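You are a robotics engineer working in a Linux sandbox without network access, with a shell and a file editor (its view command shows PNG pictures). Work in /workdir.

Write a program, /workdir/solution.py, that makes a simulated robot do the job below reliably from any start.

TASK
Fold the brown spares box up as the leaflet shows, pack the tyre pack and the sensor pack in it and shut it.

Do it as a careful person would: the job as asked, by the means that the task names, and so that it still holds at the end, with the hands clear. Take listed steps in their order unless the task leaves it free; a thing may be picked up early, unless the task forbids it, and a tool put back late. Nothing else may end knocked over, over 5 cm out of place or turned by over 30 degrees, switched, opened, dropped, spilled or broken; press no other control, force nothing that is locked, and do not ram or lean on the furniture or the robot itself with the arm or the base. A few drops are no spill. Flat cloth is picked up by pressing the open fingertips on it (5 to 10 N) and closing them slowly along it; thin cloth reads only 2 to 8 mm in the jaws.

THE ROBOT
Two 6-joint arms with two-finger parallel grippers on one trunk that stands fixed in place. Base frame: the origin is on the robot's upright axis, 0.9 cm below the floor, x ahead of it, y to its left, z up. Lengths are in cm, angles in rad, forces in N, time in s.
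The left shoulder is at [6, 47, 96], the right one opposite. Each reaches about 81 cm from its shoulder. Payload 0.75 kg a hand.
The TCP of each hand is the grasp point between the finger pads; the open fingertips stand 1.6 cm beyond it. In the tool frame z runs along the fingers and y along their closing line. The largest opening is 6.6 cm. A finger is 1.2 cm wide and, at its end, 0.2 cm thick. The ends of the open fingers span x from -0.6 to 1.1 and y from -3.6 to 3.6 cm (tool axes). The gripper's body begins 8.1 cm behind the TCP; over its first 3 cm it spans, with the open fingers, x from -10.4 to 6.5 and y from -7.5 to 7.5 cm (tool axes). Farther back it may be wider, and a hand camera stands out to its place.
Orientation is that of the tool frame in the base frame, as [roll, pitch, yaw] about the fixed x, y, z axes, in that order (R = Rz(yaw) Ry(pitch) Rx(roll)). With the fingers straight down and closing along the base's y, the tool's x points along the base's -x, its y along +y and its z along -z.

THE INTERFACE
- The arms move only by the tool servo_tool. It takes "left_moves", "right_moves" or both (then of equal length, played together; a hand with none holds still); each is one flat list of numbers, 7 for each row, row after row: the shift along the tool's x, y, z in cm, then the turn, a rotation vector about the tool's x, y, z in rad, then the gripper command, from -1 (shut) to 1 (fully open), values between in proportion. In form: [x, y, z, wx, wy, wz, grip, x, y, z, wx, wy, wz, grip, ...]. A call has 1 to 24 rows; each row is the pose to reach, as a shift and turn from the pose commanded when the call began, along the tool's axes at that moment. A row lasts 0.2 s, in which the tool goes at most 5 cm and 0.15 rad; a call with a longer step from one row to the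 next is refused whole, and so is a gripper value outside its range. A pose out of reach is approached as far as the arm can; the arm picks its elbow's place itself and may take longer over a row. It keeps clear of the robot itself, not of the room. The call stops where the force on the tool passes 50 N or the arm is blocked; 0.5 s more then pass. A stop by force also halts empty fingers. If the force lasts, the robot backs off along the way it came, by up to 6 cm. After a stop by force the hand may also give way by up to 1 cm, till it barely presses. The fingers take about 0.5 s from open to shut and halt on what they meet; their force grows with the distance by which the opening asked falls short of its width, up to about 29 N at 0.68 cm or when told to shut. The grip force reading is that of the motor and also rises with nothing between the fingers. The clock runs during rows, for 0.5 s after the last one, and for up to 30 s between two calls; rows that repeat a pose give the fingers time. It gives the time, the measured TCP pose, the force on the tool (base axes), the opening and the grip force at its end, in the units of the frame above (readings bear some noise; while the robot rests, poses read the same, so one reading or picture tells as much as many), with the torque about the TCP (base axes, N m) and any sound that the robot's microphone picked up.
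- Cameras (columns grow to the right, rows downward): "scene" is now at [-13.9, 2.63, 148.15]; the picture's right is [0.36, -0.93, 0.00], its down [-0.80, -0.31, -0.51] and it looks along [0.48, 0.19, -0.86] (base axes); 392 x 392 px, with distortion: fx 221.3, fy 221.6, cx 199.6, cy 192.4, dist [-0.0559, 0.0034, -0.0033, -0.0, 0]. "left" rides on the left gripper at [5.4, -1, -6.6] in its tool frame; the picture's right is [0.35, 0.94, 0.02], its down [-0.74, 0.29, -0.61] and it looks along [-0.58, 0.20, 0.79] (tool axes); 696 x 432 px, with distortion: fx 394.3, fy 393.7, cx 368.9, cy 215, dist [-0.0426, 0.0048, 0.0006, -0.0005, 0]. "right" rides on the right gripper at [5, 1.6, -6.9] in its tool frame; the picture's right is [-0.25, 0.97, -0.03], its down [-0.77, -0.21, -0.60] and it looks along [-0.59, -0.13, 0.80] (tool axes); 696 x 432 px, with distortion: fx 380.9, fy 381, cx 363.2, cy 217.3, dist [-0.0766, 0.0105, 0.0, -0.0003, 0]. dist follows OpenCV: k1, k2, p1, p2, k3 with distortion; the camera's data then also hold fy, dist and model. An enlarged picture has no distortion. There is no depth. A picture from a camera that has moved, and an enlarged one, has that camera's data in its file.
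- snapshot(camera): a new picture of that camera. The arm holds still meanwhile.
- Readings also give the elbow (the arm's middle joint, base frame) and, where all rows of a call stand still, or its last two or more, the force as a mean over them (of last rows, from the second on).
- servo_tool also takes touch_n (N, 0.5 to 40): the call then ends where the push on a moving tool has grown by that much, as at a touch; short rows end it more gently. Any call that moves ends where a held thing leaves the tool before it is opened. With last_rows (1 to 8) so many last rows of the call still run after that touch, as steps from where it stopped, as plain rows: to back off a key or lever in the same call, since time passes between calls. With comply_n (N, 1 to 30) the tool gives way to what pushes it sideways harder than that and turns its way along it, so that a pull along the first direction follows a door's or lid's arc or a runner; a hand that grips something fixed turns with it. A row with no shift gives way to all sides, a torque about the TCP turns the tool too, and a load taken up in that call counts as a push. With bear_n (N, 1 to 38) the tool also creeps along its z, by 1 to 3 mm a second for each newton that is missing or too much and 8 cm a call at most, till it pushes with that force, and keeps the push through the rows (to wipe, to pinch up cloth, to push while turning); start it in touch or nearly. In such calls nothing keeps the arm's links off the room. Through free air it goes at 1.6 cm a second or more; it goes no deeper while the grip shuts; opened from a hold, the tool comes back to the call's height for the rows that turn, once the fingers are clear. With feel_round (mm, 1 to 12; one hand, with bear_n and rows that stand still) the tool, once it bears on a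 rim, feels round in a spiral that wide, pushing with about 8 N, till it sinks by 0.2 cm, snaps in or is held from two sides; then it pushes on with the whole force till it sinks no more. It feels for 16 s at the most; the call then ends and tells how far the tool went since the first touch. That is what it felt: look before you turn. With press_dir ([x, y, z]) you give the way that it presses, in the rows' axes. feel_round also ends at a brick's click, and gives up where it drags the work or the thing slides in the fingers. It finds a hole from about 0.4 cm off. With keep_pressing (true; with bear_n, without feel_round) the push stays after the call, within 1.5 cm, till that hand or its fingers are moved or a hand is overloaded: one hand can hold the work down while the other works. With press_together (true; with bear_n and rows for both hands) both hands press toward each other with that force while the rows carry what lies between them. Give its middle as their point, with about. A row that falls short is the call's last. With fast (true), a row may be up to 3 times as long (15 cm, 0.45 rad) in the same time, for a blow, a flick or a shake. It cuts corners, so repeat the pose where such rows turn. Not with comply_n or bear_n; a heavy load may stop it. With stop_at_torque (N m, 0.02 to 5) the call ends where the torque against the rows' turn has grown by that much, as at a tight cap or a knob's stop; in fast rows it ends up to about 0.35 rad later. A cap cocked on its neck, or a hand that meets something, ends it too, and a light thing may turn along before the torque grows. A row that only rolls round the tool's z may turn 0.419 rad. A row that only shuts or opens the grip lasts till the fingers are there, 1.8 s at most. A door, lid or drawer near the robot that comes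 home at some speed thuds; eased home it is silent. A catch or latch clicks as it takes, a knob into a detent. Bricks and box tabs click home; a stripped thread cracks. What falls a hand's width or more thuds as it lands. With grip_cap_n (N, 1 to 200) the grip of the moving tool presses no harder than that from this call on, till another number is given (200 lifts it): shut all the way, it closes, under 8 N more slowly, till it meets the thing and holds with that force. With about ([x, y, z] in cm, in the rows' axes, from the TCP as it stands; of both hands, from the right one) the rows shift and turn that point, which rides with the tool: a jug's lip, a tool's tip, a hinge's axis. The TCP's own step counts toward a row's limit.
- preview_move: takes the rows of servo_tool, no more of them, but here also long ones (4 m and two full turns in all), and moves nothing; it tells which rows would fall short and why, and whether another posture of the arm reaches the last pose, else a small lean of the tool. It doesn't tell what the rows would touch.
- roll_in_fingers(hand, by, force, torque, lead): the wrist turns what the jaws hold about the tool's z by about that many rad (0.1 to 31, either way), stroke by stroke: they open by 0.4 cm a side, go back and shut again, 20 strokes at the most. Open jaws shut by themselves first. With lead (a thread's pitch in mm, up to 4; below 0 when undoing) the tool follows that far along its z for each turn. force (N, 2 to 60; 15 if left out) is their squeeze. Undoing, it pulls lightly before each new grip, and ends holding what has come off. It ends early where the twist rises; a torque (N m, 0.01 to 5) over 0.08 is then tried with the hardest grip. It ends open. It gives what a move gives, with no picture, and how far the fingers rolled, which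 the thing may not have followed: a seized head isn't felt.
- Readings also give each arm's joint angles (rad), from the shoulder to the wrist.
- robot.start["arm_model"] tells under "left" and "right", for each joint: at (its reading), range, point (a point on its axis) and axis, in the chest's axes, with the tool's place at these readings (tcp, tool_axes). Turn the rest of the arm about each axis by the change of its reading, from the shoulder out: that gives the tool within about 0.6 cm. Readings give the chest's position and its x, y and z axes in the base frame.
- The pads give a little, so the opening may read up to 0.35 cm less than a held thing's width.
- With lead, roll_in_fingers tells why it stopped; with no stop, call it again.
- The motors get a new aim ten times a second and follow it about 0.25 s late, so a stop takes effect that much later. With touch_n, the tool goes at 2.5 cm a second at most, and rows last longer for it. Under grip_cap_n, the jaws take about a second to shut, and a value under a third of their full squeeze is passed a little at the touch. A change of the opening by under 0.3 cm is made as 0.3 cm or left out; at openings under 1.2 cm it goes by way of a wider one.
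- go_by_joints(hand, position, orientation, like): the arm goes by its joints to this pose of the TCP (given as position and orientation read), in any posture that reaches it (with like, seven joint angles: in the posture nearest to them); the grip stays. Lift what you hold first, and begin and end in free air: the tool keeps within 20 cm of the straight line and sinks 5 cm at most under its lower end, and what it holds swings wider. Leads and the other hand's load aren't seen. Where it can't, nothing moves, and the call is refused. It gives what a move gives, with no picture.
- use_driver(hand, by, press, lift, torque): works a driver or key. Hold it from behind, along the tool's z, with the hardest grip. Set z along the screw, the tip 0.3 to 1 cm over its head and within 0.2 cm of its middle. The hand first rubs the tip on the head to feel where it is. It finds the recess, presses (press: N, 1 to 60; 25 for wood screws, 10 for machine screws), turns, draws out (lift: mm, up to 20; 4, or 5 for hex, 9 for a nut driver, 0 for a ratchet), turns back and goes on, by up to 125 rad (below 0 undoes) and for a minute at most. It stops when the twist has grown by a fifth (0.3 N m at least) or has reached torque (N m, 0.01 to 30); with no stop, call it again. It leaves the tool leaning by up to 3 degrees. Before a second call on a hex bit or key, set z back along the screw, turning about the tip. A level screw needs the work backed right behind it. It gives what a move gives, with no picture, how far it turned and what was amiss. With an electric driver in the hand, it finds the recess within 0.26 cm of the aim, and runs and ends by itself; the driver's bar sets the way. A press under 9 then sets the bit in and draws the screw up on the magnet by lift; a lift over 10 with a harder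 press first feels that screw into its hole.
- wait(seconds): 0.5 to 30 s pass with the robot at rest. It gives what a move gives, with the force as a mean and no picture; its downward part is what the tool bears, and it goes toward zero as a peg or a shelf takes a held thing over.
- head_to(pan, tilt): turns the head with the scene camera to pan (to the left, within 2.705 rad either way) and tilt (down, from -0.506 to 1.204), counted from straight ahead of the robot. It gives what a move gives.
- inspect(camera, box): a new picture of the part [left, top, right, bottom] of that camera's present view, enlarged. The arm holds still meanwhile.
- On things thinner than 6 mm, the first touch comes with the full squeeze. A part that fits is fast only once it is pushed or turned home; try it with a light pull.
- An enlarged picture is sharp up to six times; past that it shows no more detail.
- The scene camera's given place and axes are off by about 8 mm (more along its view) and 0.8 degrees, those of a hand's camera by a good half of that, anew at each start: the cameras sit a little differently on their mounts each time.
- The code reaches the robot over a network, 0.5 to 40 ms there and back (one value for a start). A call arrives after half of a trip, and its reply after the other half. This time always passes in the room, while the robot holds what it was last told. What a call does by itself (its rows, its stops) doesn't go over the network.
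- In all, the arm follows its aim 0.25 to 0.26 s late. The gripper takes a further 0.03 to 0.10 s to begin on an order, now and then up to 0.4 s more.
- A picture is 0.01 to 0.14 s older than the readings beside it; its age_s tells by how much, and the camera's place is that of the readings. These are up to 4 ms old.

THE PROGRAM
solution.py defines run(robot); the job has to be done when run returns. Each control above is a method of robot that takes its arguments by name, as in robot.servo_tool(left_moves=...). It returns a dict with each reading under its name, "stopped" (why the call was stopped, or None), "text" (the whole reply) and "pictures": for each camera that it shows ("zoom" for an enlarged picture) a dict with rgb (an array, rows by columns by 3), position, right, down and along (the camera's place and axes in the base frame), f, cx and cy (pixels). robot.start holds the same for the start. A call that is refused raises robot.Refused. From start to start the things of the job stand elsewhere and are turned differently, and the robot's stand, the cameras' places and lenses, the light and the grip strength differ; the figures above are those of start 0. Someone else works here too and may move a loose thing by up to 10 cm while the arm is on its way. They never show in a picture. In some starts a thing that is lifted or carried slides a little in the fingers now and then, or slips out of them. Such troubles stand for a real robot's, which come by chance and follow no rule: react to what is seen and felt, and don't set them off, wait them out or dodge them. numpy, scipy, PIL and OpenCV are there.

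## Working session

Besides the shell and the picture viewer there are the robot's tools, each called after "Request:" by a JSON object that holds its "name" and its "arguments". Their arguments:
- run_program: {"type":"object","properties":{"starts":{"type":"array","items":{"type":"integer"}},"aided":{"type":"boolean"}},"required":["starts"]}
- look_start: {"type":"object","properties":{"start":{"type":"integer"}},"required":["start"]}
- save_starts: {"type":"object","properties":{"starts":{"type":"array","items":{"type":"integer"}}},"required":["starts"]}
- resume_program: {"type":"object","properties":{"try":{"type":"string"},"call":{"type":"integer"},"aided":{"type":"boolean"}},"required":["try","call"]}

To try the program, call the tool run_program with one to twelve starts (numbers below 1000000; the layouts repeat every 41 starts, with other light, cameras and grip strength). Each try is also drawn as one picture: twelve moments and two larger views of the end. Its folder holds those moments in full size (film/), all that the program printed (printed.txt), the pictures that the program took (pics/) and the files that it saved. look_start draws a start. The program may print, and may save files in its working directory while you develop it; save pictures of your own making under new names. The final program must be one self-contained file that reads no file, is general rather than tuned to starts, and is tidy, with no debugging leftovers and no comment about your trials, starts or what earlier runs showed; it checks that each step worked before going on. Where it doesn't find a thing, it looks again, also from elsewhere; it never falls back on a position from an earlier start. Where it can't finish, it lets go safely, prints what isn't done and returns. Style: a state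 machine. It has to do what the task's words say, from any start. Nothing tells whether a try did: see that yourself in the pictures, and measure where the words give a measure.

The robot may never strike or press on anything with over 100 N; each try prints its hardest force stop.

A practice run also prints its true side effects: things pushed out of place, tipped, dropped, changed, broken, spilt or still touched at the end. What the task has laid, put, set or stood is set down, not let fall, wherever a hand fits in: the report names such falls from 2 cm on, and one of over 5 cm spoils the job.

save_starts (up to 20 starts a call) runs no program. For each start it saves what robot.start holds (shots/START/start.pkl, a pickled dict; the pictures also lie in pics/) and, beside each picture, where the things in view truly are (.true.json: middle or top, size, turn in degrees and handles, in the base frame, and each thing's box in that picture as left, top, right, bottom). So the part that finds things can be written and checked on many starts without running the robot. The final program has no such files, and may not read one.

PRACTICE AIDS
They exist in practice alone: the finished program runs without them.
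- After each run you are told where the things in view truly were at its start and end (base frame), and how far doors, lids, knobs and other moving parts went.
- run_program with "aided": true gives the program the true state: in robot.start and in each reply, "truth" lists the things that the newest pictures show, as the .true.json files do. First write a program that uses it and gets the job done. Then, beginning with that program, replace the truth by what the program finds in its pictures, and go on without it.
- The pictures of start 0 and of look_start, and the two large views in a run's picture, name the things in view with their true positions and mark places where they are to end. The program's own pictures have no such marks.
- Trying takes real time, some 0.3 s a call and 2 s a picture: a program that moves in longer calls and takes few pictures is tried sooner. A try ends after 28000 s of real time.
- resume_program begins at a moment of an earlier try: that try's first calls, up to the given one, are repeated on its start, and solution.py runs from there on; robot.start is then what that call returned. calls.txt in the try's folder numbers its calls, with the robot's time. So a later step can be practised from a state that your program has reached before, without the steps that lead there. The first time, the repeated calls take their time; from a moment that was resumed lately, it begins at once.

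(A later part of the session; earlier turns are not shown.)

View /workdir/runs/116_start54/film.png

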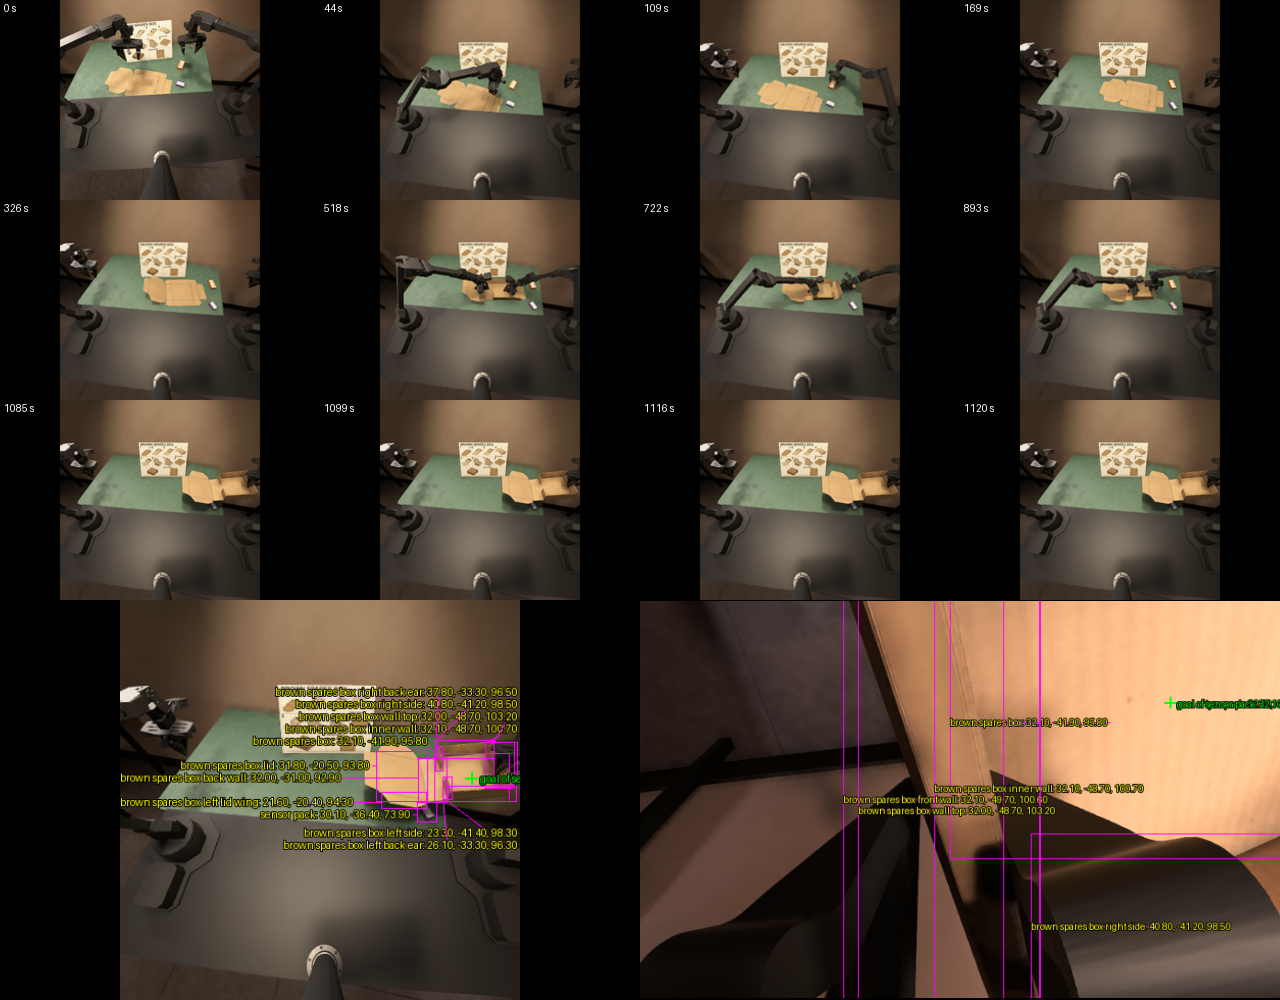

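```bash
cd /workdir && cat src/h_scripts.py
```

```text
# ---------------------------------------------------------------- the hand work, in the box frame

HOVER = 10.0
UNMOVED = Check('check_box_unmoved')


def finger(point, R, opening, toward, push=(0, 0, 0)):
    """The key pose that has the finger on the `toward` side of the jaws at this point."""
    return Key(vec(*point) - np.sign(R[:, 1] @ toward) * R[:, 1] * opening / 2, R, opening, vec(*push))


def frontward(angle):
    return vec(0, -cosd(angle), sind(angle))


def backward(angle):
    return vec(0, cosd(angle), sind(angle))


def come_down(hand, key):
    """To a key pose from above, the last bit slowly; its push begins once the hand is there."""
    return [Fly(hand, key.raised_to(HOVER)),
            move(hand, key.raised_to(key.p[2] + 1.3), stride=2, still_rows=0),
            move(hand, key.opened(key.opening), key, stride=0.6)]


def go_up(hand, key):
    return [move(hand, key.opened(key.opening), key.raised_to(HOVER), stride=2)]


def hold_key(hand, across, along, tilt, force, heading=80, opening=0.0, bank=0):
    """Fingertips that press the card onto the table."""
    R = attitude(-heading * SIDE[hand], tilt, bank)
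    return Key(vec(across, along, CARD + tip_drop(R)), R, opening, -force * EZ)


def braced(hand, keys, hold, **manner):
    """A move whose level push the other hand meets, so that the card under it doesn't slide."""
    keys = list(keys)
    return Move({hand: keys, OTHER[hand]: [hold.pushing(*-0.6 * key.push[:2], hold.push[2])
                                           for key in keys]}, **manner)


def sprung_back(angle):
    """About where a fresh crease comes to rest after it was folded this far."""
    return 0.58 * (angle - 15)


def lid_scripts(angles, top=70, dwell=4, first_lift=28, force=7):
    """Raises the lid by the flap's edge, where the long lever lets a finger's friction suffice.

    With the lid raised, the jaws can get round every other panel.
    """
    length = LID_LENGTH + FLAP_WIDTH

    def at(point, lean, push=(0, 0, 0), opening=FULL_OPENING):
        return finger(vec(0, LID_HINGE, 0) + point, attitude(0, 0, -lean), opening, EY, push)

    def beyond(gap, height, lean=9, push=(0, 0, 0)):
        return at((0, length + gap, height), lean, push)

    def on_edge(angle):
        return at((length - 0.015 * angle) * backward(angle) + 0.05 * EZ, 9 - 0.8 * angle,
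                  -force * backward(angle))

    def under_edge(angle):
        below = min(1.4, length * sind(angle) - 0.3)
        return at(length * backward(angle) - below * vec(0, 0.36, 1), 20, (0, -1.5, 0.5),
                  np.interp(angle, (15, 40), (FULL_OPENING, 2.5)))

    now = angles['lid']
    if now < 4.5:
        now, down = sprung_back(first_lift), (0, 0, -7)
        start = beyond(0.6, HOVER)
        approach = [move('left', beyond(0.6, 1), stride=2, still_rows=0),
                    move('left', beyond(0.5, 0.05), beyond(0.5, 0.05, push=down), stride=0.3)]
        lift = [*(beyond(0, 0.05, push=(0, -part * force, -6)) for part in (0.4, 0.8, 1.2, 1.2)),
                *map(on_edge, np.linspace(0, first_lift, 15)), beyond(1, 10, 0), beyond(1, 3, 20)]
    else:
        start, approach, lift = beyond(1.5, HOVER + 3, 20), [], [beyond(1.5, HOVER, 20)]
    for tilt in (30, 40):
        hold = hold_key('right', 0, 11.3, tilt, 20, 90)
        yield [*come_down('right', hold), Fly('left', start), UNMOVED, *approach,
               braced('left', lift, hold, stride=1),
               move('left', beyond(1, max(length * sind(now) - 2, 0.4), 20),
                    *map(under_edge, np.linspace(now - 2, top, 12)), dwell=dwell),
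               move('left', *map(under_edge, np.linspace(top, sprung_back(top), 4)),
                    beyond(2, HOVER, 20), beyond(2, HOVER + 7), stride=2),
               *go_up('right', hold)]


def on_lid(wall, lid, reach, inside=0.0):
    """A point `reach` along the lid and `inside` off its middle, for the back wall's and lid's angles."""
    return (vec(0, HALF_BASE, CARD / 2) + WALL_HEIGHT * backward(wall)
            + reach * backward(wall + lid) + inside * backward(wall + lid + 90))


def jaws_on(hand, point, angle, opening=0.0, back=0.0, skew=0):
    """Jaws round a panel that rises by the angle toward the hand's end of the blank, clear of the table."""
    p = point + back * vec(0, SIDE[hand] * cosd(angle), sind(angle))
    p[2] = max(p[2], 0.6 + 0.42 * opening)
    slope = max(angle, 47 + 1.7 * opening - 4.8 * p[2])
    return Key(p, attitude(0, skew, SIDE[hand] * (slope - 90)), opening)


def go_round(hand, point, angle, depth, skew=0):
    """Brings the open jaws over a raised panel's edge, to a point that lies `depth` within it."""
    outside = jaws_on(hand, point, angle, 4.5, depth + 2, skew)
    above = outside.raised_to(max(outside.p[2] + 2, HOVER))
    return [Fly(hand, above), move(hand, above, above, outside, jaws_on(hand, point, angle, 4.5, 0, skew))]


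def on_lid_end(pitch, skew, opening=0.0, back=0.0):
    return jaws_on('left', on_lid(0, pitch, LID_LENGTH - 2), pitch, opening, back, skew)


def take_lid(lid, pitch, skew):
    return [*go_round('left', on_lid(0, lid, LID_LENGTH - 2), lid, FLAP_WIDTH + 2, skew),
            move('left', on_lid_end(pitch, skew, 1.3), on_lid_end(pitch, skew), still_rows=3)]


def leave_lid(pitch, skew):
    return [move('left', *[on_lid_end(pitch, skew, 4)] * 3, on_lid_end(pitch, skew, 4, FLAP_WIDTH + 5))]


def tipping_script(hold, lid, pivot, axis, top, pitch=27, skew=0, force=0):
    """Breaks the crease of a panel that the right hand holds flat: the left turns the rest, by the lid."""
    def tipped(angle):
        return on_lid_end(pitch, skew).placed(Frame.hinged(pivot + CARD / 2 * EZ, axis, angle))

    eased = sprung_back(top) + 8
    return [*come_down('right', hold), UNMOVED, *take_lid(lid, pitch, skew),
            move('left', *(tipped(part * top).pushing(0, 0, -part * force) for part in np.linspace(0, 1, 12)),
                 dwell=4),
            move('left', *map(tipped, np.linspace(top, eased, 4))), *go_up('right', hold),
            move('left', *map(tipped, np.linspace(eased, 0, 6)), still_rows=0), *leave_lid(pitch, skew)]


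def side_lift_scripts(side, angles):
    s = ACROSS[side]
    for skew, heading, tilt in itertools.product((0, 18 * s), (90, 75, 105), (30, 42)):
        hold = hold_key('right', 11.4 * s, -4, tilt, 18, heading, bank=10 * s)
        yield tipping_script(hold, angles['lid'], HALF_BASE * s * EX, s * EY, 63, skew=skew, force=5)


def front_lift_scripts(angles):
    for pitch in (27, 20):
        yield tipping_script(hold_key('right', 0, -11.7, 35, 18, 90), angles['lid'], -HALF_BASE * EY, EX,
                             45, pitch)


def press_lid(hand, hold, lid):
    """The steps that press the raised lid flat, and those that let it up again."""
    arc = [replace(hold.opened(hold.opening), p=Frame.hinged(LID_HINGE * EY, EX, angle)(hold.p))
           for angle in np.linspace(lid + 20, 0, 5)]
    return ([Fly(hand, arc[0].raised_to(HOVER)), UNMOVED, move(hand, *arc, hold)],
            [move(hand, *arc[::-1], arc[0].raised_to(HOVER))])


def crease_moves(hand, hold, s, hinge, along, twist, tilt, width, now, top, dwell):
    """Folds a raised panel over a crease that runs along v, with the pad of the outer finger."""
    h = SIDE[hand]
    R = attitude(-h * (90 - s * twist), tilt, -s * h * (5 + twist / 4))

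    def at(out, up, inward=0.0, lift=0.0):
        return finger((s * (hinge + out), along, up + tip_drop(R)), R, FULL_OPENING, s * EX,
                      (-s * inward, 0, lift))

    def on_face(angle, push):
        out, up = vec(cosd(angle), sind(angle)) * (width if angle < 90 else width - 1.35)
        up = max(0.25 + up - 0.15 * cosd(angle) - 1.35 * (angle < 90), 0.15)
        return at(out + 0.15 * sind(angle), up, push * sind(max(angle, 90)), push * cosd(max(angle, 60)))

    def beside(angle):
        return at(width * cosd(angle) + 2.2, max(width * sind(angle) - 1.35, 0.4))

    rest = sprung_back(top)
    return [Fly(hand, beside(now).raised_to(HOVER + 3)),
            move(hand, beside(now).raised_to(HOVER), beside(now)),
            braced(hand, (on_face(angle, np.interp(angle, (20, 40, 125, 135), (6, 3.5, 3.5, 6.5)))
                          for angle in (now, *np.linspace(now, top, 20))), hold, dwell=dwell),
            move(hand, *(on_face(angle, 2) for angle in np.linspace(top, rest, 5)),
                 beside(rest), beside(rest).raised_to(HOVER))]


def side_scripts(side, angles, top=152, dwell=12):
    s = ACROSS[side]
    for twist, tilt, hand in itertools.product((0, 12, 24), (33, 42), ('right', 'left')):
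        hold = hold_key(OTHER[hand], -4 * s, -1.5 * SIDE[hand], 32, 21, 90)
        yield [*come_down(OTHER[hand], hold), UNMOVED,
               *crease_moves(hand, hold, s, HALF_BASE, 2.5 * SIDE[hand], twist, tilt, SIDE_HEIGHT,
                             angles[f'{side} side'], top, dwell),
               *go_up(OTHER[hand], hold)]


def wing_lift_scripts(side, angles, top=65):
    """For a wing that has stayed flat: the left jaws take it by its faces and turn it up."""
    s, lid = ACROSS[side], angles['lid']

    def on_wing(pitch):
        return on_lid(0, pitch, LID_LENGTH - 4) + s * (HALF_LID + 2.4) * EX

    def turned(pitch, angle, opening=0.0, back=0.0):
        return jaws_on('left', on_wing(pitch), pitch, opening, back).placed(
            Frame.hinged(on_lid(0, pitch, 0) + s * HALF_LID * EX, -s * backward(pitch), angle))

    for pitch in (36, 44, 30):
        yield held_by_front([
            *go_round('left', on_wing(lid), lid, 3),
            move('left', turned(pitch, 0, 4.5), turned(pitch, 0, 1.3), turned(pitch, 0), still_rows=3),
            move('left', *(turned(pitch, angle) for angle in np.linspace(0, top, 12)), dwell=4),
            move('left', *[turned(pitch, top / 2, 3)] * 3, turned(pitch, top / 2, 3, 12))])


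def wing_scripts(side, angles, top=158, dwell=8):
    s = ACROSS[side]
    for twist, (tilt, hold_tilt) in itertools.product((0, 12, 24), ((32, 31), (24, 40))):
        hold = hold_key('right', -4 * s, 17, hold_tilt, 22)
        down, up = press_lid('right', hold, angles['lid'])
        yield [*down, *crease_moves('left', hold, s, HALF_LID, 22, twist, tilt, WING_WIDTH,
                                    angles[f'{side} wing'], top, dwell), *up]


def led_by_flap(angles, way, dwell, way_back, pull=7):
    """The left jaws clamp the flap by its faces and lead it through angles of back wall, lid and flap.

    They pull along the lid, so that the back wall rises rather than the lid's softer crease folds.
    """
    def on_flap(wall, lid, flap):
        return on_lid(wall, lid, LID_LENGTH) + 1.2 * backward(wall + lid + flap), wall + lid + flap

    def clamping(station, opening=0.0, back=0.0):
        return jaws_on('left', *on_flap(*station), opening, back)

    def leading(*stations):
        return [clamping(station).pushing(*pull * backward(station[:2].sum()))
                for a, b in zip(stations, stations[1:]) for station in np.linspace(a, b, 7)[1:]]

    now, rest = [angles[name] for name in ('back wall', 'lid', 'flap')], way_back[-1]
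    return [*go_round('left', *on_flap(*now), FLAP_WIDTH - 1),
            move('left', clamping(now, 2.5), clamping(now, 1.3), clamping(now), still_rows=3),
            move('left', *leading(now, *way), dwell=dwell),
            move('left', *leading(way[-1], *way_back), clamping(rest), clamping(rest),
                 *[clamping(rest, 3.5)] * 3, clamping(rest, 3.5, 6))]


def back_lift_scripts(angles, dwell=12):
    hold, flap = hold_key('right', 0, 1, 0, 20, 0, bank=15), angles['flap']
    for top in (72, 65):
        yield [*come_down('right', hold), UNMOVED,
               *led_by_flap(angles, [(top, 22, flap)], dwell, [(sprung_back(top), 26, flap)]),
               *go_up('right', hold)]


def flap_scripts(angles, top=114, dwell=0.5):
    rest = sprung_back(top)
    yield held_by_front(led_by_flap(angles, [(18, 8, angles['flap'] + 40), (18, 8, top)], dwell,
                                    [(20, 12, rest + 20), (22, 20, rest)]))


def ear_scripts(side, end, angles, top=150, dwell=8):
    """A finger swings an ear in, round the standing side's end.

    It leans so that its tip always leads: a push higher up would tip the side and jam the ear.
    """
    s, e, side_angle = ACROSS[side], ALONG[end], angles[f'{side} side']
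    hand = 'left' if end == 'back' else 'right'
    inward = vec(-s * sind(side_angle), 0, cosd(side_angle))
    hinge = vec(s * (HALF_BASE + cosd(side_angle)), e * EAR_HINGE, 0.2 + sind(side_angle))
    start = min(angles[f'{side} {end} ear'], 75) - 12
    for twist, (tilt, hold_tilt, hold_along) in itertools.product((0, 12, 24), ((35, 34, 2.7), (41, 41, 1))):
        def at(angle, gap, opening, force=0.0):
            behind = sind(angle) * e * EY - cosd(angle) * inward
            lead = np.interp(angle, (50, 100, 125, 150), (8 + twist / 4, 0, -12, -27))
            return finger(hinge + 5 * (cosd(angle) * e * EY + sind(angle) * inward) + gap * behind,
                          attitude(-e * (90 - s * twist), tilt, -s * e * lead), opening, s * EX,
                          -force * behind)

        hold, first = hold_key(OTHER[hand], 0, -hold_along * e, hold_tilt, 15), at(start, 0.8, 5)
        moves = [Fly(hand, first.raised_to(HOVER)), UNMOVED,
                 move(hand, first.raised_to(8), first.raised_to(7), first, still_rows=0),
                 move(hand, *(at(angle, 0.4, np.interp(angle, (60, 90, 105, 125), (5, 2.5, 2.5, 0)), 1.2)
                              for angle in np.linspace(start, top, 16)), dwell=dwell),
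                 move(hand, *(at(angle, 0.8, 0) for angle in np.linspace(top - 10, 60, 6)),
                      at(60, 1, 0).raised_to(HOVER))]
        if end == 'back' and angles['front wall'] > 60:
            yield held_by_front(moves)
        else:
            yield [*come_down(OTHER[hand], hold), *moves, *go_up(OTHER[hand], hold)]


def on_front(wall, top_crease, inner_crease, reach, gap=0.0):
    """A point on the inner wall, `gap` off its outer face, for these angles of the front's creases."""
    inner = wall + top_crease + inner_crease
    return (vec(0, -HALF_BASE, CARD / 2) + WALL_HEIGHT * frontward(wall)
            + WALL_TOP * frontward(wall + top_crease) + reach * frontward(inner)
            + gap * frontward(inner - 90))


def on_front_wall(wall, reach, gap=0.0):
    return vec(0, -HALF_BASE, CARD / 2) + reach * frontward(wall) + gap * frontward(wall - 90)


def front_finger(point, push=(0, 0, 0), lean=8, opening=FULL_OPENING):
    """Jaws that close along v, with the finger nearer the front at this point."""
    return finger(point, attitude(0, 0, lean), opening, -EY, push)


def spanning(front, back, push=(0, 0, 0)):
    """Jaws that close along v, with a fingertip at each of two points."""
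    span = vec(*back) - front
    return front_finger(front, push, bearing(span[1:]), norm(span))


def front_scripts(angles, wall_top=66, top=118):
    """Clamps the inner wall and the wall top in the jaws, and breaks the two creases below them."""
    def on_top(wall, fold):
        return on_front_wall(wall, WALL_HEIGHT) + 0.2 * frontward(wall + fold), wall + fold

    def clamping(wall, fold, opening=0.0, back=0.0):
        return jaws_on('right', *on_top(wall, fold), opening, back)

    fold = angles['wall top'] + angles['inner wall']
    stations = [*np.linspace((42, fold), (wall_top, 40), 6), *np.linspace((wall_top, 40), (10, top), 8)]
    for tilt in (25, 35):
        hold = hold_key('left', 0, 11.5, tilt, 18, 90, 5)
        yield [*come_down('left', hold), UNMOVED,
               *go_round('right', *on_top(angles['front wall'], fold), INNER_WALL + 1),
               move('right', *(clamping(42, fold, opening) for opening in (3, 1.3, 0)), still_rows=3),
               move('right', *(clamping(*station) for station in stations), dwell=4),
               move('right', clamping(20, 90), clamping(32, 62), *[clamping(32, 62, 3)] * 3,
                    clamping(32, 62, 3, 9)),
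               *go_up('left', hold)]


def roll_scripts(angles):
    """Stands the front wall up with one finger and rolls the inner wall over with the other."""
    def wedge(point, lean, push=(0, 0, 0)):
        return front_finger(point, push, lean, 0)

    def raising(angle, lean, opening, reach):
        return front_finger(on_front_wall(angle, reach, 0.25), 4 * frontward(angle + 90), lean, opening)

    def rolling(angle, along, push, reach=2.8):
        top_crease = min(0.9 * angle, 88)
        return spanning((0, along, 2.7), on_front(87, top_crease, angle - top_crease, reach, 0.2),
                        (0, *push))

    pinch = wedge((0, -8.3, 1.2), -3)
    keys = [rolling(75, -9.1, (3, -0.5)), rolling(103, -9.1, (2, -2)), rolling(50, -9.05, (4, 0)),
            rolling(75, -9.1, (3, -0.5)), rolling(90, -9.1, (3, -1.5)),
            rolling(105, -9.1, (2, -2), 3), rolling(120, -9.2, (1.5, -2.5), 3.2),
            spanning((0, -9.2, 2.5), (0, -5.2, 2.7), (0, 1, -3)),
            spanning((0, -9.3, 1.6), (0, -5.9, 1.3), (0, 1, -4)),
            spanning((0, -9.2, 1.4), (0, -6.8, 1.2), (0, 0, -2)),
            spanning((0, -9.1, 1.3), (0, -7.6, 1.2)), pinch]
    moves = [
        Fly('right', wedge((0, -20, HOVER), 42)), UNMOVED,
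        move('right', wedge((0, -19, 8), 42), wedge((0, -17, 2), 42)),
        move('right', wedge((0, -16, 0.9), 42), wedge((0, -13.8, 0.8), 42, (0, 1, 1))),
        move('right', *(wedge(on_front_wall(angle, 5.05 - 0.03 * angle), 39.5 + 0.22 * angle,
                              3 * frontward(angle + 90)) for angle in range(16, 67, 10))),
        move('right', *(raising(66, 54, opening, 3) for opening in range(1, 6))),
        move('right', raising(76, 54, 5, 2.8), raising(85, 52, 5, 2.6)),
        *(move('right', key) for key in keys),
        *locking()]
    for tilt in (40, 44):
        hold = hold_key('left', 0, 2.3, tilt, 22)
        yield [*come_down('left', hold), *moves, *go_up('left', hold)]


def astride_front(height, opening, tilt=0):
    return Key(vec(0, -8.3, height), attitude(0, tilt), opening)


def locking(force=23):
    """Pinches the rolled wall and lets go while pushing down, which seats the tabs in their slots."""
    pinch, loose, steps = astride_front(1.3, 0), astride_front(1.5, 1.8), []
    pressed = pinch.pushing(0, 0, -force)
    for grip in (FULL_GRIP, 14, FULL_GRIP):
        step = partial(move, 'right', grip=grip, unless_clicked=True)
        steps += [step(pinch, still_rows=5),
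                  step(*[pressed] * 4, replace(pressed, opening=1.3), still_rows=3), step(loose)]
    return [*steps, move('right', loose, astride_front(2.8, 3), astride_front(7, 3),
                         front_finger((0, -15, HOVER), opening=3), stride=2)]


def lock_scripts(angles):
    yield [Fly('right', astride_front(HOVER, 5)), UNMOVED,
           move('right', astride_front(HOVER, 5), astride_front(1.2, 5)),
           move('right', *(astride_front(1.2, opening) for opening in (4, 3, 2, 1))), *locking()]


def take_front(height, tilt=0):
    return [Fly('right', astride_front(HOVER, 3.5, tilt)), UNMOVED,
            move('right', astride_front(HOVER, 3.5, tilt), astride_front(height, 3.5, tilt)),
            move('right', astride_front(height, 0, tilt), still_rows=3), Check('check_wall_held')]


def leave_front(key):
    return [move('right', key, *[key.opened(3)] * 3, key.opened(3).raised_to(HOVER), stride=2)]


def held_by_front(moves):
    hold = astride_front(2, 0)
    return [*take_front(2), move('right', hold.pushing(0, 3, -10)), *moves, *leave_front(hold)]


def from_behind(point, tilt, opening=0.0):
    return Key(vec(*point), attitude(-90, tilt), opening)


def back_wall_scripts(angles, dwell=25):
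    """Reaches under the lid, slides down it and stands the back wall upright, to crease it."""
    way_in = [from_behind((0, 36, 20), 45), from_behind((0, 33, 11), 70), from_behind((0, 24, 8.3), 85)]
    yield held_by_front([
        Fly('left', way_in[0]), move('left', *way_in, stride=2, swing=7),
        move('left', from_behind((0, 18, 8), 85), from_behind((0, 12.5, 4.4), 68),
             from_behind((0, 8.7, 4.4), 65), dwell=dwell),
        move('left', from_behind((0, 12.5, 4.6), 68), *way_in[::-1], stride=2, swing=7)])


def shut_scripts(angles):
    """One hand brings the lid over; the other, astride the flap's crease, tucks the flap in."""
    def pushing_lid(wall, lid, reach, tilt):
        return from_behind(on_lid(wall, lid, reach, -0.35), tilt)

    def on_top(lid):
        return on_lid(90, lid, 12.8, -0.15)

    def tucking(lid, flap, push=(0, 0, 0), above=0.0):
        on_flap = (on_lid(90, lid, LID_LENGTH) + 2.7 * backward(90 + lid + flap)
                   + 0.15 * backward(lid + flap))
        return spanning(on_flap + above * EZ, on_top(lid) + above * EZ, push)

    def from_front(along, height, tilt, opening, heading=90):
        return Key(vec(0, along, height), attitude(heading, tilt), opening)

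    back_stop = from_behind((0, 9, 4.3), 65, 6)
    home = spanning((0, -10.2, 5.7), on_top(89.5), (0, 0, -3))
    yield [
        Fly('right', from_front(-14, HOVER, 45, 0)), Fly('left', from_behind((0, 30, 18), 45)), UNMOVED,
        move('right', from_front(-11, 4.3, 65, 6), from_front(-9, 4.3, 65, 6), stride=2.5, swing=7),
        move('left', from_behind((0, 26, 10), 70), from_behind((0, 17, 8.3), 76), stride=2, swing=7),
        move('left', pushing_lid(50, 25, 4.5, 76), pushing_lid(70, 35, 4, 74), pushing_lid(90, 48, 4, 68),
             pushing_lid(90, 56, 4, 64), pushing_lid(90, 62, 6, 62), stride=1),
        move('right', from_front(-13, 5, 60, 5.6), from_front(-14, 16, 25, 5.6, 60),
             tucking(60, 55, above=3.5), stride=2.5, swing=7),
        move('right', tucking(60, 55), tucking(65, 55), tucking(69, 55, (0, 0, -1))),
        move('left', from_behind((0, 4, 11), 65), from_behind((0, 12, 10), 65, 5),
             from_behind((0, 11, 4.3), 65, 6), back_stop),
        Move({'right': [tucking(69, 70, (0, 1, -1)), tucking(69, 85, (0, 1, -1)),
                        tucking(69, 104, (0, 2.5, -1))], 'left': [back_stop.pushing(0, -2, 0)]}),
        *(move('right', tucking(lid, 103, (0, 2.5, -1))) for lid in (73, 76, 78.5)),
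        move('right', spanning((0, -9.3, 6.6), on_top(79.5), (0, 0, -2)),
             spanning((0, -10, 6.3), on_top(85), (0, 0, -3)), home, dwell=5),
        move('left', from_behind((0, 13, 5), 65, 6), from_behind((0, 16, HOVER), 55, 6)),
        *go_up('right', home)]


# ---------------------------------------------------------------- moving things, in the base frame

PACK_GRIP = 6
PACK_SEATS = {'tyre pack': Frame.level(-2.5, 0, CARD, 90), 'sensor pack': Frame.level(3.3, 0, CARD, 90)}
OVER_CARD, OVER_WALLS = 0.7, 6.8


def way_between(start, end, count):
    change = start.change_to(end)
    return [start.nudged(part * change) for part in np.linspace(0, 1, count)]


def dragged(press, places):
    keys = [press.placed(place) for place in places]
    travel = keys[-1].p - keys[0].p
    return [key.pushing(*key.push + 0.5 * norm(key.push) * travel / max(norm(travel), 2)) for key in keys]


def base_slide_scripts(box, goal, force=14):
    """The open fingertips of one hand press on the base and take the blank along."""
    along = 0 if any(box.angles[f'{side} back ear'] > 20 for side in ACROSS) else 6
    places = way_between(box.place, goal, 6)
    for hand, heading, tilt in itertools.product(SIDE, (80, 100, 55), (15, 30, 42)):
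        press = hold_key(hand, 0, along, tilt, force, heading, FULL_OPENING)
        yield [*placed(come_down(hand, press), box.place), UNMOVED,
               move(hand, *dragged(press, places), stride=0.6, swing=2, bearing=force - 2),
               *placed(go_up(hand, press), goal)]


def gap_slide_scripts(box, goal, force=6):
    """For fingers that slip on the flat blank: one catches in a slot, one in the slit by a back ear."""
    def short_of_gap(hand, gap, lead, tilt):
        outward = -SIDE[hand] * (bearing(places[2](gap) - shoulder(hand)) - places[2].yaw)
        R = attitude(-SIDE[hand] * np.clip(outward, 30, 110), tilt, 6 * SIDE[hand] * np.sign(gap[0]))
        ahead, over_corner = np.sign(box.place.local(places[1](gap)) - gap), 0.45 * np.sign(R[2, 0]) * R[:, 0]
        return finger(gap - ahead * lead + over_corner, R, FULL_OPENING, -EZ, -force * EZ)

    places = way_between(box.place, goal, 6)
    for tilt, slit_side, slot_side in itertools.product((24, 34, 43), (1, -1), (-1, 1)):
        left = short_of_gap('left', SLIT * (slit_side, 1, 1), (0.5, 1.5, 0), tilt)
        right = short_of_gap('right', SLOT * (slot_side, 1, 1), (0.8, 0.5, 0), tilt)
        yield [*placed(come_down('left', left) + come_down('right', right), box.place), UNMOVED,
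               Move({'left': dragged(left, places), 'right': dragged(right, places)},
                    stride=0.5, swing=2, bearing=force - 2),
               *placed(go_up('left', left) + go_up('right', right), goal)]


def lid_slide_scripts(box, goal):
    """The left jaws take the raised lid by its faces and lead the blank."""
    for pitch, skew in itertools.product((32, 24), (0, 18, -18)):
        hold = on_lid_end(pitch, skew)
        yield [UNMOVED, *placed(take_lid(box.angles['lid'], pitch, skew), box.place),
               move('left', *map(hold.placed, way_between(box.place, goal, 6)), stride=0.8, swing=1.5),
               *placed(leave_lid(pitch, skew), goal)]


def tray_slide_scripts(box, goal):
    for tilt in (0, 15, -15):
        hold = astride_front(3, 0, tilt)
        yield [*placed(take_front(3, tilt), box.place),
               move('right', *map(hold.placed, way_between(box.place, goal, 6)), stride=1, swing=2),
               *placed(leave_front(hold), goal)]


def pack_push_scripts(pack, spot):
    """Two fingertips push a pack along the table."""
    way = Frame(pack.place.p, turn(EZ, bearing(spot - pack.place.p)))
    start, end = way.local(pack.corners())[:, 0].min() - 1.8, way.local(spot)[0] - 3.5
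    for aside, hand, tilt, heading in itertools.product(
            (0, 30, -30, 55, -55), ('right', 'left'), (10, 28, 45), (0, 180)):
        first, last = (Key(vec(reach, 0, 1), attitude(heading + aside, tilt), 3.2) for reach in (start, end))
        yield placed([*come_down(hand, first), move(hand, last, stride=1),
                      *go_up(hand, replace(last, p=last.p - EX))], way)


def carrying_scripts(pack, seat, lift):
    """Takes a pack across its width, carries it this high and sets it down on a seat."""
    holds = [(tilt, 0) for tilt in (22, 10, 0, 32)]
    if lift < OVER_WALLS:
        holds += [(40, 0), (-45, 0), (45, pack.size[0] / 2 - 2)]
    for laid, (tilt, short), taken in itertools.product((0, 180), holds, (0, 180)):
        def over(place, heading, height, opening=0.0):
            return Key(vec(-short * cosd(heading), 0, 0.55 + height), attitude(heading, tilt),
                       opening).placed(place)

        start, end = partial(over, pack.place, taken), partial(over, seat, laid)
        loose, holding = pack.size[1] + 1.1, dict(grip=PACK_GRIP, carrying=True)
        yield [Fly('right', start(HOVER)), move('right', start(4, FULL_OPENING), stride=2),
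               Check('check_pack_unmoved'), move('right', start(0, FULL_OPENING), stride=1),
               move('right', start(0), still_rows=7, grip=PACK_GRIP), Check('check_pack_held'),
               move('right', start(min(lift, 1.5)), stride=1, **holding),
               move('right', *(start(lift).toward(end(lift), part) for part in np.linspace(0, 1, 5)),
                    stride=3, swing=8, **holding),
               move('right', end(0), **holding),
               move('right', *[end(0, loose)] * 3, end(HOVER, loose), stride=2)]
```

```bash
cd /workdir && cat src/j_job.py
```

```text
# ---------------------------------------------------------------- the job

@dataclass
class Creasing:
    """How far and how long a kind of crease is overfolded, to rest between `least` and `aim`."""
    least: float
    aim: float
    top: float
    dwell: float

    def learn(self, rest):
        wanted = self.top + np.clip((self.aim - rest) / 0.7, -12, 16)
        self.top = min(wanted, 168)
        self.dwell = min(self.dwell + 2 * (wanted - self.top), 30)


SIDES = [f'{side} side' for side in ACROSS]
FRONT_EARS = [f'{side} front ear' for side in ACROSS]
BACK_EARS = [f'{side} back ear' for side in ACROSS]
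WINGS = [f'{side} wing' for side in ACROSS]
MOST_TRIES = {'survey': 3, 'calibrate': 6, 'look': 90, 'decide': 120, 'clear': 14, 'shift': 14, 'pack': 8,
              'recover': 14}
MOST_TRIES_PER_FOLD = 6
FAILED_FITS = (ValueError, IndexError, cv2.error)
RAISED_LID = 14
SPRUNG_OPEN = {'front wall': 36, 'wall top': 62, 'inner wall': 30}
HEAD_TILT = 0.98


class Job:
    """The state machine. Each state is a method that does its part and returns the next state."""

    def __init__(self, robot):
        self.rig = Rig(robot)
        self.pan = self.box = self.planner = self.calibrated_at = None
        self.goal = self.work_area = self.later_area = self.fold_name = self.pack_name = self.taken_at = None
        self.packs, self.expected, self.tries = {}, {}, Counter()
        self.locked, self.shifts_in_a_row, self.doubted_place = False, 0, BASE
        self.creasing = {'side': Creasing(82, 87, 150, 12), 'front ear': Creasing(76, 85, 146, 6),
                         'back ear': Creasing(87, 92, 153, 10), 'wing': Creasing(87, 93, 156, 8),
                         'flap': Creasing(44, 55, 116, 0.5)}

    def run(self):
        state = self.survey
        while state:
            try:
                self.count_try(state.__name__)
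                state = state()
            except (Trouble, *FAILED_FITS) as trouble:
                print(f'{state.__name__}: {trouble}')
                state = self.recover
            except GiveUp as reason:
                state = self.give_up(reason)

    def count_try(self, state):
        name = self.fold_name if state == 'fold' else state
        self.tries[name] += 1
        if self.tries[name] > MOST_TRIES.get(name, MOST_TRIES_PER_FOLD):
            raise GiveUp(f'"{name}" was tried too often')

    # -- what is known

    def is_rolled(self):
        angles = self.box.angles
        return angles['front wall'] > 78 and angles['wall top'] + angles['inner wall'] > 155

    def is_folded(self, name):
        angles, panel = self.box.angles, name.removesuffix(' lift')
        if self.is_rolled() and panel in (*SIDES, *FRONT_EARS, 'front wall', 'front', 'roll'):
            return True
        if panel in SIDES and any(angles[ear] > 30 for ear in carried_by(panel)[1:]):
            return True
        if name == 'back wall lift' and angles['flap'] > 30:
            return True
        if panel != name and panel in WINGS:
            comes_with_side = angles[panel.replace('wing', 'side')] < 12
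            return comes_with_side or angles[panel] > (20 if self.tries[panel] else 5)
        if panel != name:
            return angles[panel] > 12
        if name in BACK_EARS and not self.is_folded('lock'):
            return angles[name] > 60
        if self.creasing_of(name):
            return angles[name] >= self.creasing_of(name).least - 2 * max(self.tries[name] - 2, 0)
        return {'lid': True,
                'front': angles['front wall'] > 13 and angles['wall top'] + angles['inner wall'] > 45,
                'roll': False,
                'lock': self.locked and self.is_rolled(),
                'back wall': angles['back wall'] > 42 - 4 * self.tries[name],
                'shut': angles['back wall'] > 80 and angles['back wall'] + angles['lid'] > 176}[name]

    def creasing_of(self, name):
        return self.creasing.get(name.removeprefix('near ').removeprefix('far '))

    def folds_left(self):
        folds = [name for name in FOLDS if not self.is_folded(name)]
        lid_is_low = self.box.angles['back wall'] + self.box.angles['lid'] < RAISED_LID
        return ['lid', *folds] if lid_is_low and folds[0].endswith('lift') else folds

    def is_packed(self, name):
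        """Whether a pack lies in the tray, off the walls and, if it can be helped, in its own half."""
        if name not in self.packs:
            return False
        corners = self.box.place.local(self.packs[name].corners())[:, :2]
        in_own_half = (corners[:, 0] * np.sign(PACK_SEATS[name].p[0])).min() > -1
        return abs(corners).max() < HALF_BASE - 1 and (in_own_half or not self.is_free(self.packs[name]))

    def packs_outside(self):
        return {name: pack for name, pack in self.packs.items()
                if abs(self.box.place.local(pack.place.p)[:2]).max() > HALF_BASE}

    def is_free(self, pack):
        """Whether the open fingers have room on both sides of a pack."""
        fingers, card = pack.place(np.outer((-0.5, 0.5), FULL_OPENING * EY)), self.box.rims()[0]
        raised = card[card[:, 2] > self.rig.room.height + CARD]
        return ((norm((raised[:, None] - fingers)[..., :2]) > 2.5).all()
                and all(depth_inside(hull_of(other.corners()), fingers).max() < -1.2
                        for other in self.packs.values() if other is not pack))

    # -- states

    def survey(self):
        """Finds the blank, the table and the leaflet, to a few cm."""
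        rig, height = self.rig, PLATFORM_TOP - 9
        rig.park()
        self.pan = (0.1, 0.3, -0.05)[self.tries['survey'] - 1]
        rig.call('head_to', pan=self.pan, tilt=HEAD_TILT)
        blank = search_box(rig.look_around(), Box(Frame.level(42, 12, height, 0)), reach=32, swing=50)
        self.tie_scene_to(fit_box(rig.overview, blank)[0])
        return self.calibrate

    def calibrate(self):
        """Ties the arms and all three cameras to the blank, which also tells the table's height."""
        blank = calibrate_arms(self.rig, self.box)
        self.check_box_unmoved()
        self.tie_scene_to(blank)
        self.planner, self.calibrated_at = Planner(self.rig.room), blank.place
        return self.look

    def look(self):
        """With the hands out of the way, measures the box and the packs."""
        self.rig.park()
        self.see_box()
        if self.box.angles['back wall'] + self.box.angles['lid'] < 100:
            self.see_packs()
        return self.decide

    def decide(self):
        folds = self.folds_left()
        if 'shut' not in folds:
            print('The box is folded, packed and shut.')
            return None
        self.fold_name, outside = folds[0], self.packs_outside()
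        self.pack_name = next((name for name in PACK_SIZES if not self.is_packed(name)), None)
        if self.fold_name == 'shut' and self.pack_name:
            self.work_area = self.later_area = hull_of(self.box.rims()[0])
            return self.pack
        self.goal = self.planner.place_for(folds, self.box, self.shifts_in_a_row)
        self.work_area = self.planner.area_for(folds[:1], way_between(self.box.place, self.goal, 5))
        self.later_area = self.planner.area_for(folds[:-1] or folds, [self.goal])
        borne = np.interp(self.tries['clear'], (2, 5, 8, 10), (-1, 1.5, 3, 30))
        in_the_way = [name for name, pack in outside.items()
                      if depth_inside(self.work_area, pack.corners()).max() > borne]
        if in_the_way:
            self.pack_name = min(in_the_way, key=lambda name: outside[name].place.p[1])
            return self.clear
        if self.goal is not self.box.place:
            return self.shift
        strayed = self.box.place.distance(self.calibrated_at) > CALIBRATED_RANGE
        if strayed and self.box.is_flat() and self.tries['calibrate'] < MOST_TRIES['calibrate']:
            return self.calibrate
        return self.fold

    def clear(self):
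        """Brings a pack to where it is out of the way and easy to take; pushes it, if it can't be taken."""
        pack = self.packs[self.pack_name]
        others = [other for other in self.packs_outside().values() if other is not pack]
        clearing = Clearing(self.rig.room, self.box, pack, others, self.work_area, self.later_area)
        seats = clearing.seats_to_carry_to() if self.is_free(pack) else []
        choices = [*(list(carrying_scripts(pack, seat, OVER_CARD)) for seat in seats),
                   *(list(pack_push_scripts(pack, spot)) for spot in clearing.spots_to_push_to())]
        self.play_best(*(sparing(self.box, scripts) for scripts in choices[:10]), *choices)
        return self.look

    def shift(self):
        """Slides the box to where both arms can work on it."""
        box, goals = self.box, way_between(self.goal, self.box.place, 4)[:-1]
        self.shifts_in_a_row += 1
        if self.is_rolled():
            ways = [tray_slide_scripts]
        elif box.angles['lid'] >= RAISED_LID:
            ways = [lid_slide_scripts, base_slide_scripts]
        elif box.is_flat() and self.shifts_in_a_row > 1:
            ways = [gap_slide_scripts, base_slide_scripts]
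        else:
            ways = [base_slide_scripts]
        self.play_best(*(scripts(box, goal) for scripts in ways for goal in goals))
        return self.look

    def fold(self):
        name, creasing = self.fold_name, self.creasing_of(self.fold_name)
        manner = dict(top=creasing.top, dwell=creasing.dwell) if creasing else {}
        if name == 'roll':
            self.rig.clicks = 0
        self.expected, self.shifts_in_a_row = SPRUNG_OPEN if name == 'lock' else FOLDS[name].leaves, 0
        self.play_best(placed(script, self.box.place)
                       for script in FOLDS[name].scripts(self.box.angles, **manner))
        self.locked = self.rig.clicks >= TABS or self.tries['lock'] >= 3
        self.look()
        if creasing and self.box.angles[name] > 0.6 * creasing.aim:
            creasing.learn(self.box.angles[name])
        return self.decide

    def pack(self):
        if self.pack_name not in self.packs:
            raise GiveUp(f'the {self.pack_name} is nowhere to be seen')
        pack, seat = self.packs[self.pack_name], self.box.place @ PACK_SEATS[self.pack_name]
        scripts = sparing(self.box, carrying_scripts(pack, seat, OVER_WALLS))
        script = self.is_free(pack) and best_script(scripts, self.rig.room)
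        if not script:
            return self.clear
        self.play(script)
        self.packs[self.pack_name] = replace(pack, place=seat)
        return self.look

    def recover(self):
        self.let_go()
        return self.look if self.planner else self.survey

    def give_up(self, reason):
        self.let_go()
        left = self.folds_left() + [name for name in PACK_SIZES if not self.is_packed(name)] \
            if self.planner else ['everything']
        print(f'Stopped, because {reason}. Not done: {", ".join(left)}.')

    # -- parts of the states

    def play(self, script):
        self.rig.play(script, self)
        self.taken_at = None

    def play_best(self, *choices):
        for scripts in choices:
            script = best_script(scripts, self.rig.room)
            if script:
                return self.play(script)
        raise Trouble('the hands have no room for the next step')

    def let_go(self):
        with suppress(Trouble):
            self.put_pack_back()
        for hand in SIDE:
            if self.planner and not self.rig.is_parked(hand):
                with suppress(Trouble):
                    self.rig.back_off(hand)
        with suppress(Trouble):
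            self.rig.park()

    def holds_pack(self):
        return abs(self.rig.tips('right').opening - self.packs[self.pack_name].size[1]) < 1

    def put_pack_back(self):
        """Sets a pack that is still in the fingers down where it was taken."""
        rig, taken_at, self.taken_at = self.rig, self.taken_at, None
        if taken_at:
            rig.call('wait', seconds=1.5)
            if self.holds_pack():
                way = [key.raised_to(rig.room.height + OVER_WALLS + 1).opened(0)
                       for key in (rig.start_afresh('right'), taken_at)]
                rig.follow(move('right', *way, taken_at, grip=PACK_GRIP))

    def tie_scene_to(self, blank):
        """Corrects the scene camera so that it shows the flat blank at this place."""
        rig = self.rig
        picture = rig.look_at(blank.rims()[0], 5)
        given = picture.camera
        locate_camera(picture, blank)
        rig.scene_error @= given.inverse() @ picture.camera
        rig.card_colours['scene'] = card_colour(picture, blank)
        self.box, rig.room = blank, find_room(rig.look_around(), blank)

    def see_box(self):
        """Finds the box by the panels that the last work left alone, then measures its creases."""
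        rig, box, agreement = self.rig, self.box, 0
        doubtful = {carried for name in self.expected for carried in carried_by(name)}
        sure = [name for name in PANELS if name not in doubtful]

        def look_at(box):
            picture = rig.look_at(np.r_[box.rims()[0], box.folded(self.expected).rims()[0]], 3)
            rig.room.cover_leaflet(picture)
            return picture

        picture, likely = look_at(box), box.folded(self.expected)
        with suppress(Trouble):
            likely, agreement = fit_box(picture, likely, sure)
        if agreement < 0.7:
            likely = search_box(rig.look_around(), likely, 40, 50, sure)
            picture = look_at(box.at(likely.place))
            likely = fit_box(picture, search_box(picture, likely, 4, 4, sure), sure)[0]
        box = fit_creases(picture, rig.card_colours['scene'], box.at(likely.place), self.expected)
        box, agreement = fit_box(picture, box)
        if agreement < 0.5:
            raise Trouble('the box does not look as expected')
        self.box, self.expected = box, {}

    def see_packs(self):
        """Looks for each pack where it was, then all over the table, then with the head turned."""
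        rig = self.rig
        for name in PACK_SIZES:
            last = self.packs.pop(name, None)
            pack = last and self.pack_near(name, last.place.p) or self.pack_in_view(name)
            if pack is None:
                for aside in (-0.6, 0.6, 0):
                    rig.call('head_to', pan=self.pan + aside, tilt=HEAD_TILT)
                    rig.look_around()
                    pack = pack or self.pack_in_view(name, 60 * aside)
            if pack:
                self.packs[name] = pack

    def pack_in_view(self, name, middle=-18):
        room, tried = self.rig.room, []
        picture = self.rig.look_at(vec(44, middle, room.height)[None], 30)
        cover_raised_card(picture, self.box)
        for strength in COLOUR_STRENGTHS:
            for patch in pack_patches(picture, name, self.rig.card_colours['scene'], strength):
                spot = picture.on_level(patch, room.height + 1).mean(0)
                if depth_inside(room.table, spot) > -10 and all(norm(spot - other) > 3 for other in tried):
                    tried.append(spot)
                    pack = self.pack_near(name, spot)
                    if pack:
                        return pack

    def pack_near(self, name, spot, centred=False):
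        picture, room = self.rig.look_at(spot[None], 11), self.rig.room
        cover_raised_card(picture, self.box)
        fits = [fit_pack(picture, patch, name, room.height) for strength in COLOUR_STRENGTHS
                for patch in pack_patches(picture, name, self.rig.card_colours['scene'], strength)[:1]]
        misfit, pack = min(fits, key=lambda fit: fit[0], default=(np.inf, None))
        if misfit < 3 and room.off_leaflet(pack.place.p) > 0:
            centred = centred or norm(pack.place.p - spot) < 4
            return pack if centred else self.pack_near(name, pack.place.p, centred=True)

    # -- checks within scripts

    def check_box_unmoved(self):
        picture = self.rig.look_at(self.box.rims()[0], 3)
        self.rig.cover_arms(picture)
        box, agreement = fit_box(picture, self.box)
        if agreement < 0.45 or box.place.distance(self.box.place) > 1.1:
            raise Trouble('the box has moved')

    def check_pack_unmoved(self):
        """By the hand's camera; a place that the head's camera has confirmed since a doubt is trusted."""
        picture, pack = self.rig.look_from('right')[0], self.packs[self.pack_name]
        outline = hull_of(picture.project(pack.corners()))
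        scale = norm(pack.place.p - picture.camera.p) / picture.focal[0]
        depths = [scale * depth_inside(outline, patch) for patch in
                  pack_patches(picture, self.pack_name, self.rig.card_colours['right'], COLOUR_STRENGTHS[1])]
        depths = [depth for depth in depths if depth.max() > 0]
        agrees = depths and np.percentile(np.concatenate(depths), 10) > -0.8
        if not agrees and norm(pack.place.p - self.doubted_place.p) > 0.5:
            self.doubted_place = pack.place
            raise Trouble(f'the {self.pack_name} has moved')

    def check_pack_held(self):
        if not self.holds_pack():
            raise Trouble(f'the {self.pack_name} is not in the fingers')
        self.taken_at = self.rig.arms['right'].key

    def check_wall_held(self):
        if not 0.4 < self.rig.tips('right').opening < 1.5:
            self.expected = SPRUNG_OPEN
            raise Trouble('the front wall is not in the fingers')


def run(robot):
    Job(robot).run()
```

```bash
cd /workdir && for s in 54 64 66 83; do echo == $s; ls runs/116_start$s | tr '\n' ' '; grep -n -i -B7 -A6 "stop" runs/116_start$s/calls.txt | cut -c1-170 | head -30; done; tail -3 runs/116_start54/calls.txt | cut -c1-200
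```

```text
== 54
calls.txt film film.png pics printed.txt solution.py == 64
calls.txt film film.png pics printed.txt solution.py == 66
calls.txt film film.png pics printed.txt solution.py == 83
calls.txt film film.png pics printed.txt solution.py 666 1119.3 s inspect
667 1119.4 s snapshot
668 1120.2 s inspect
```

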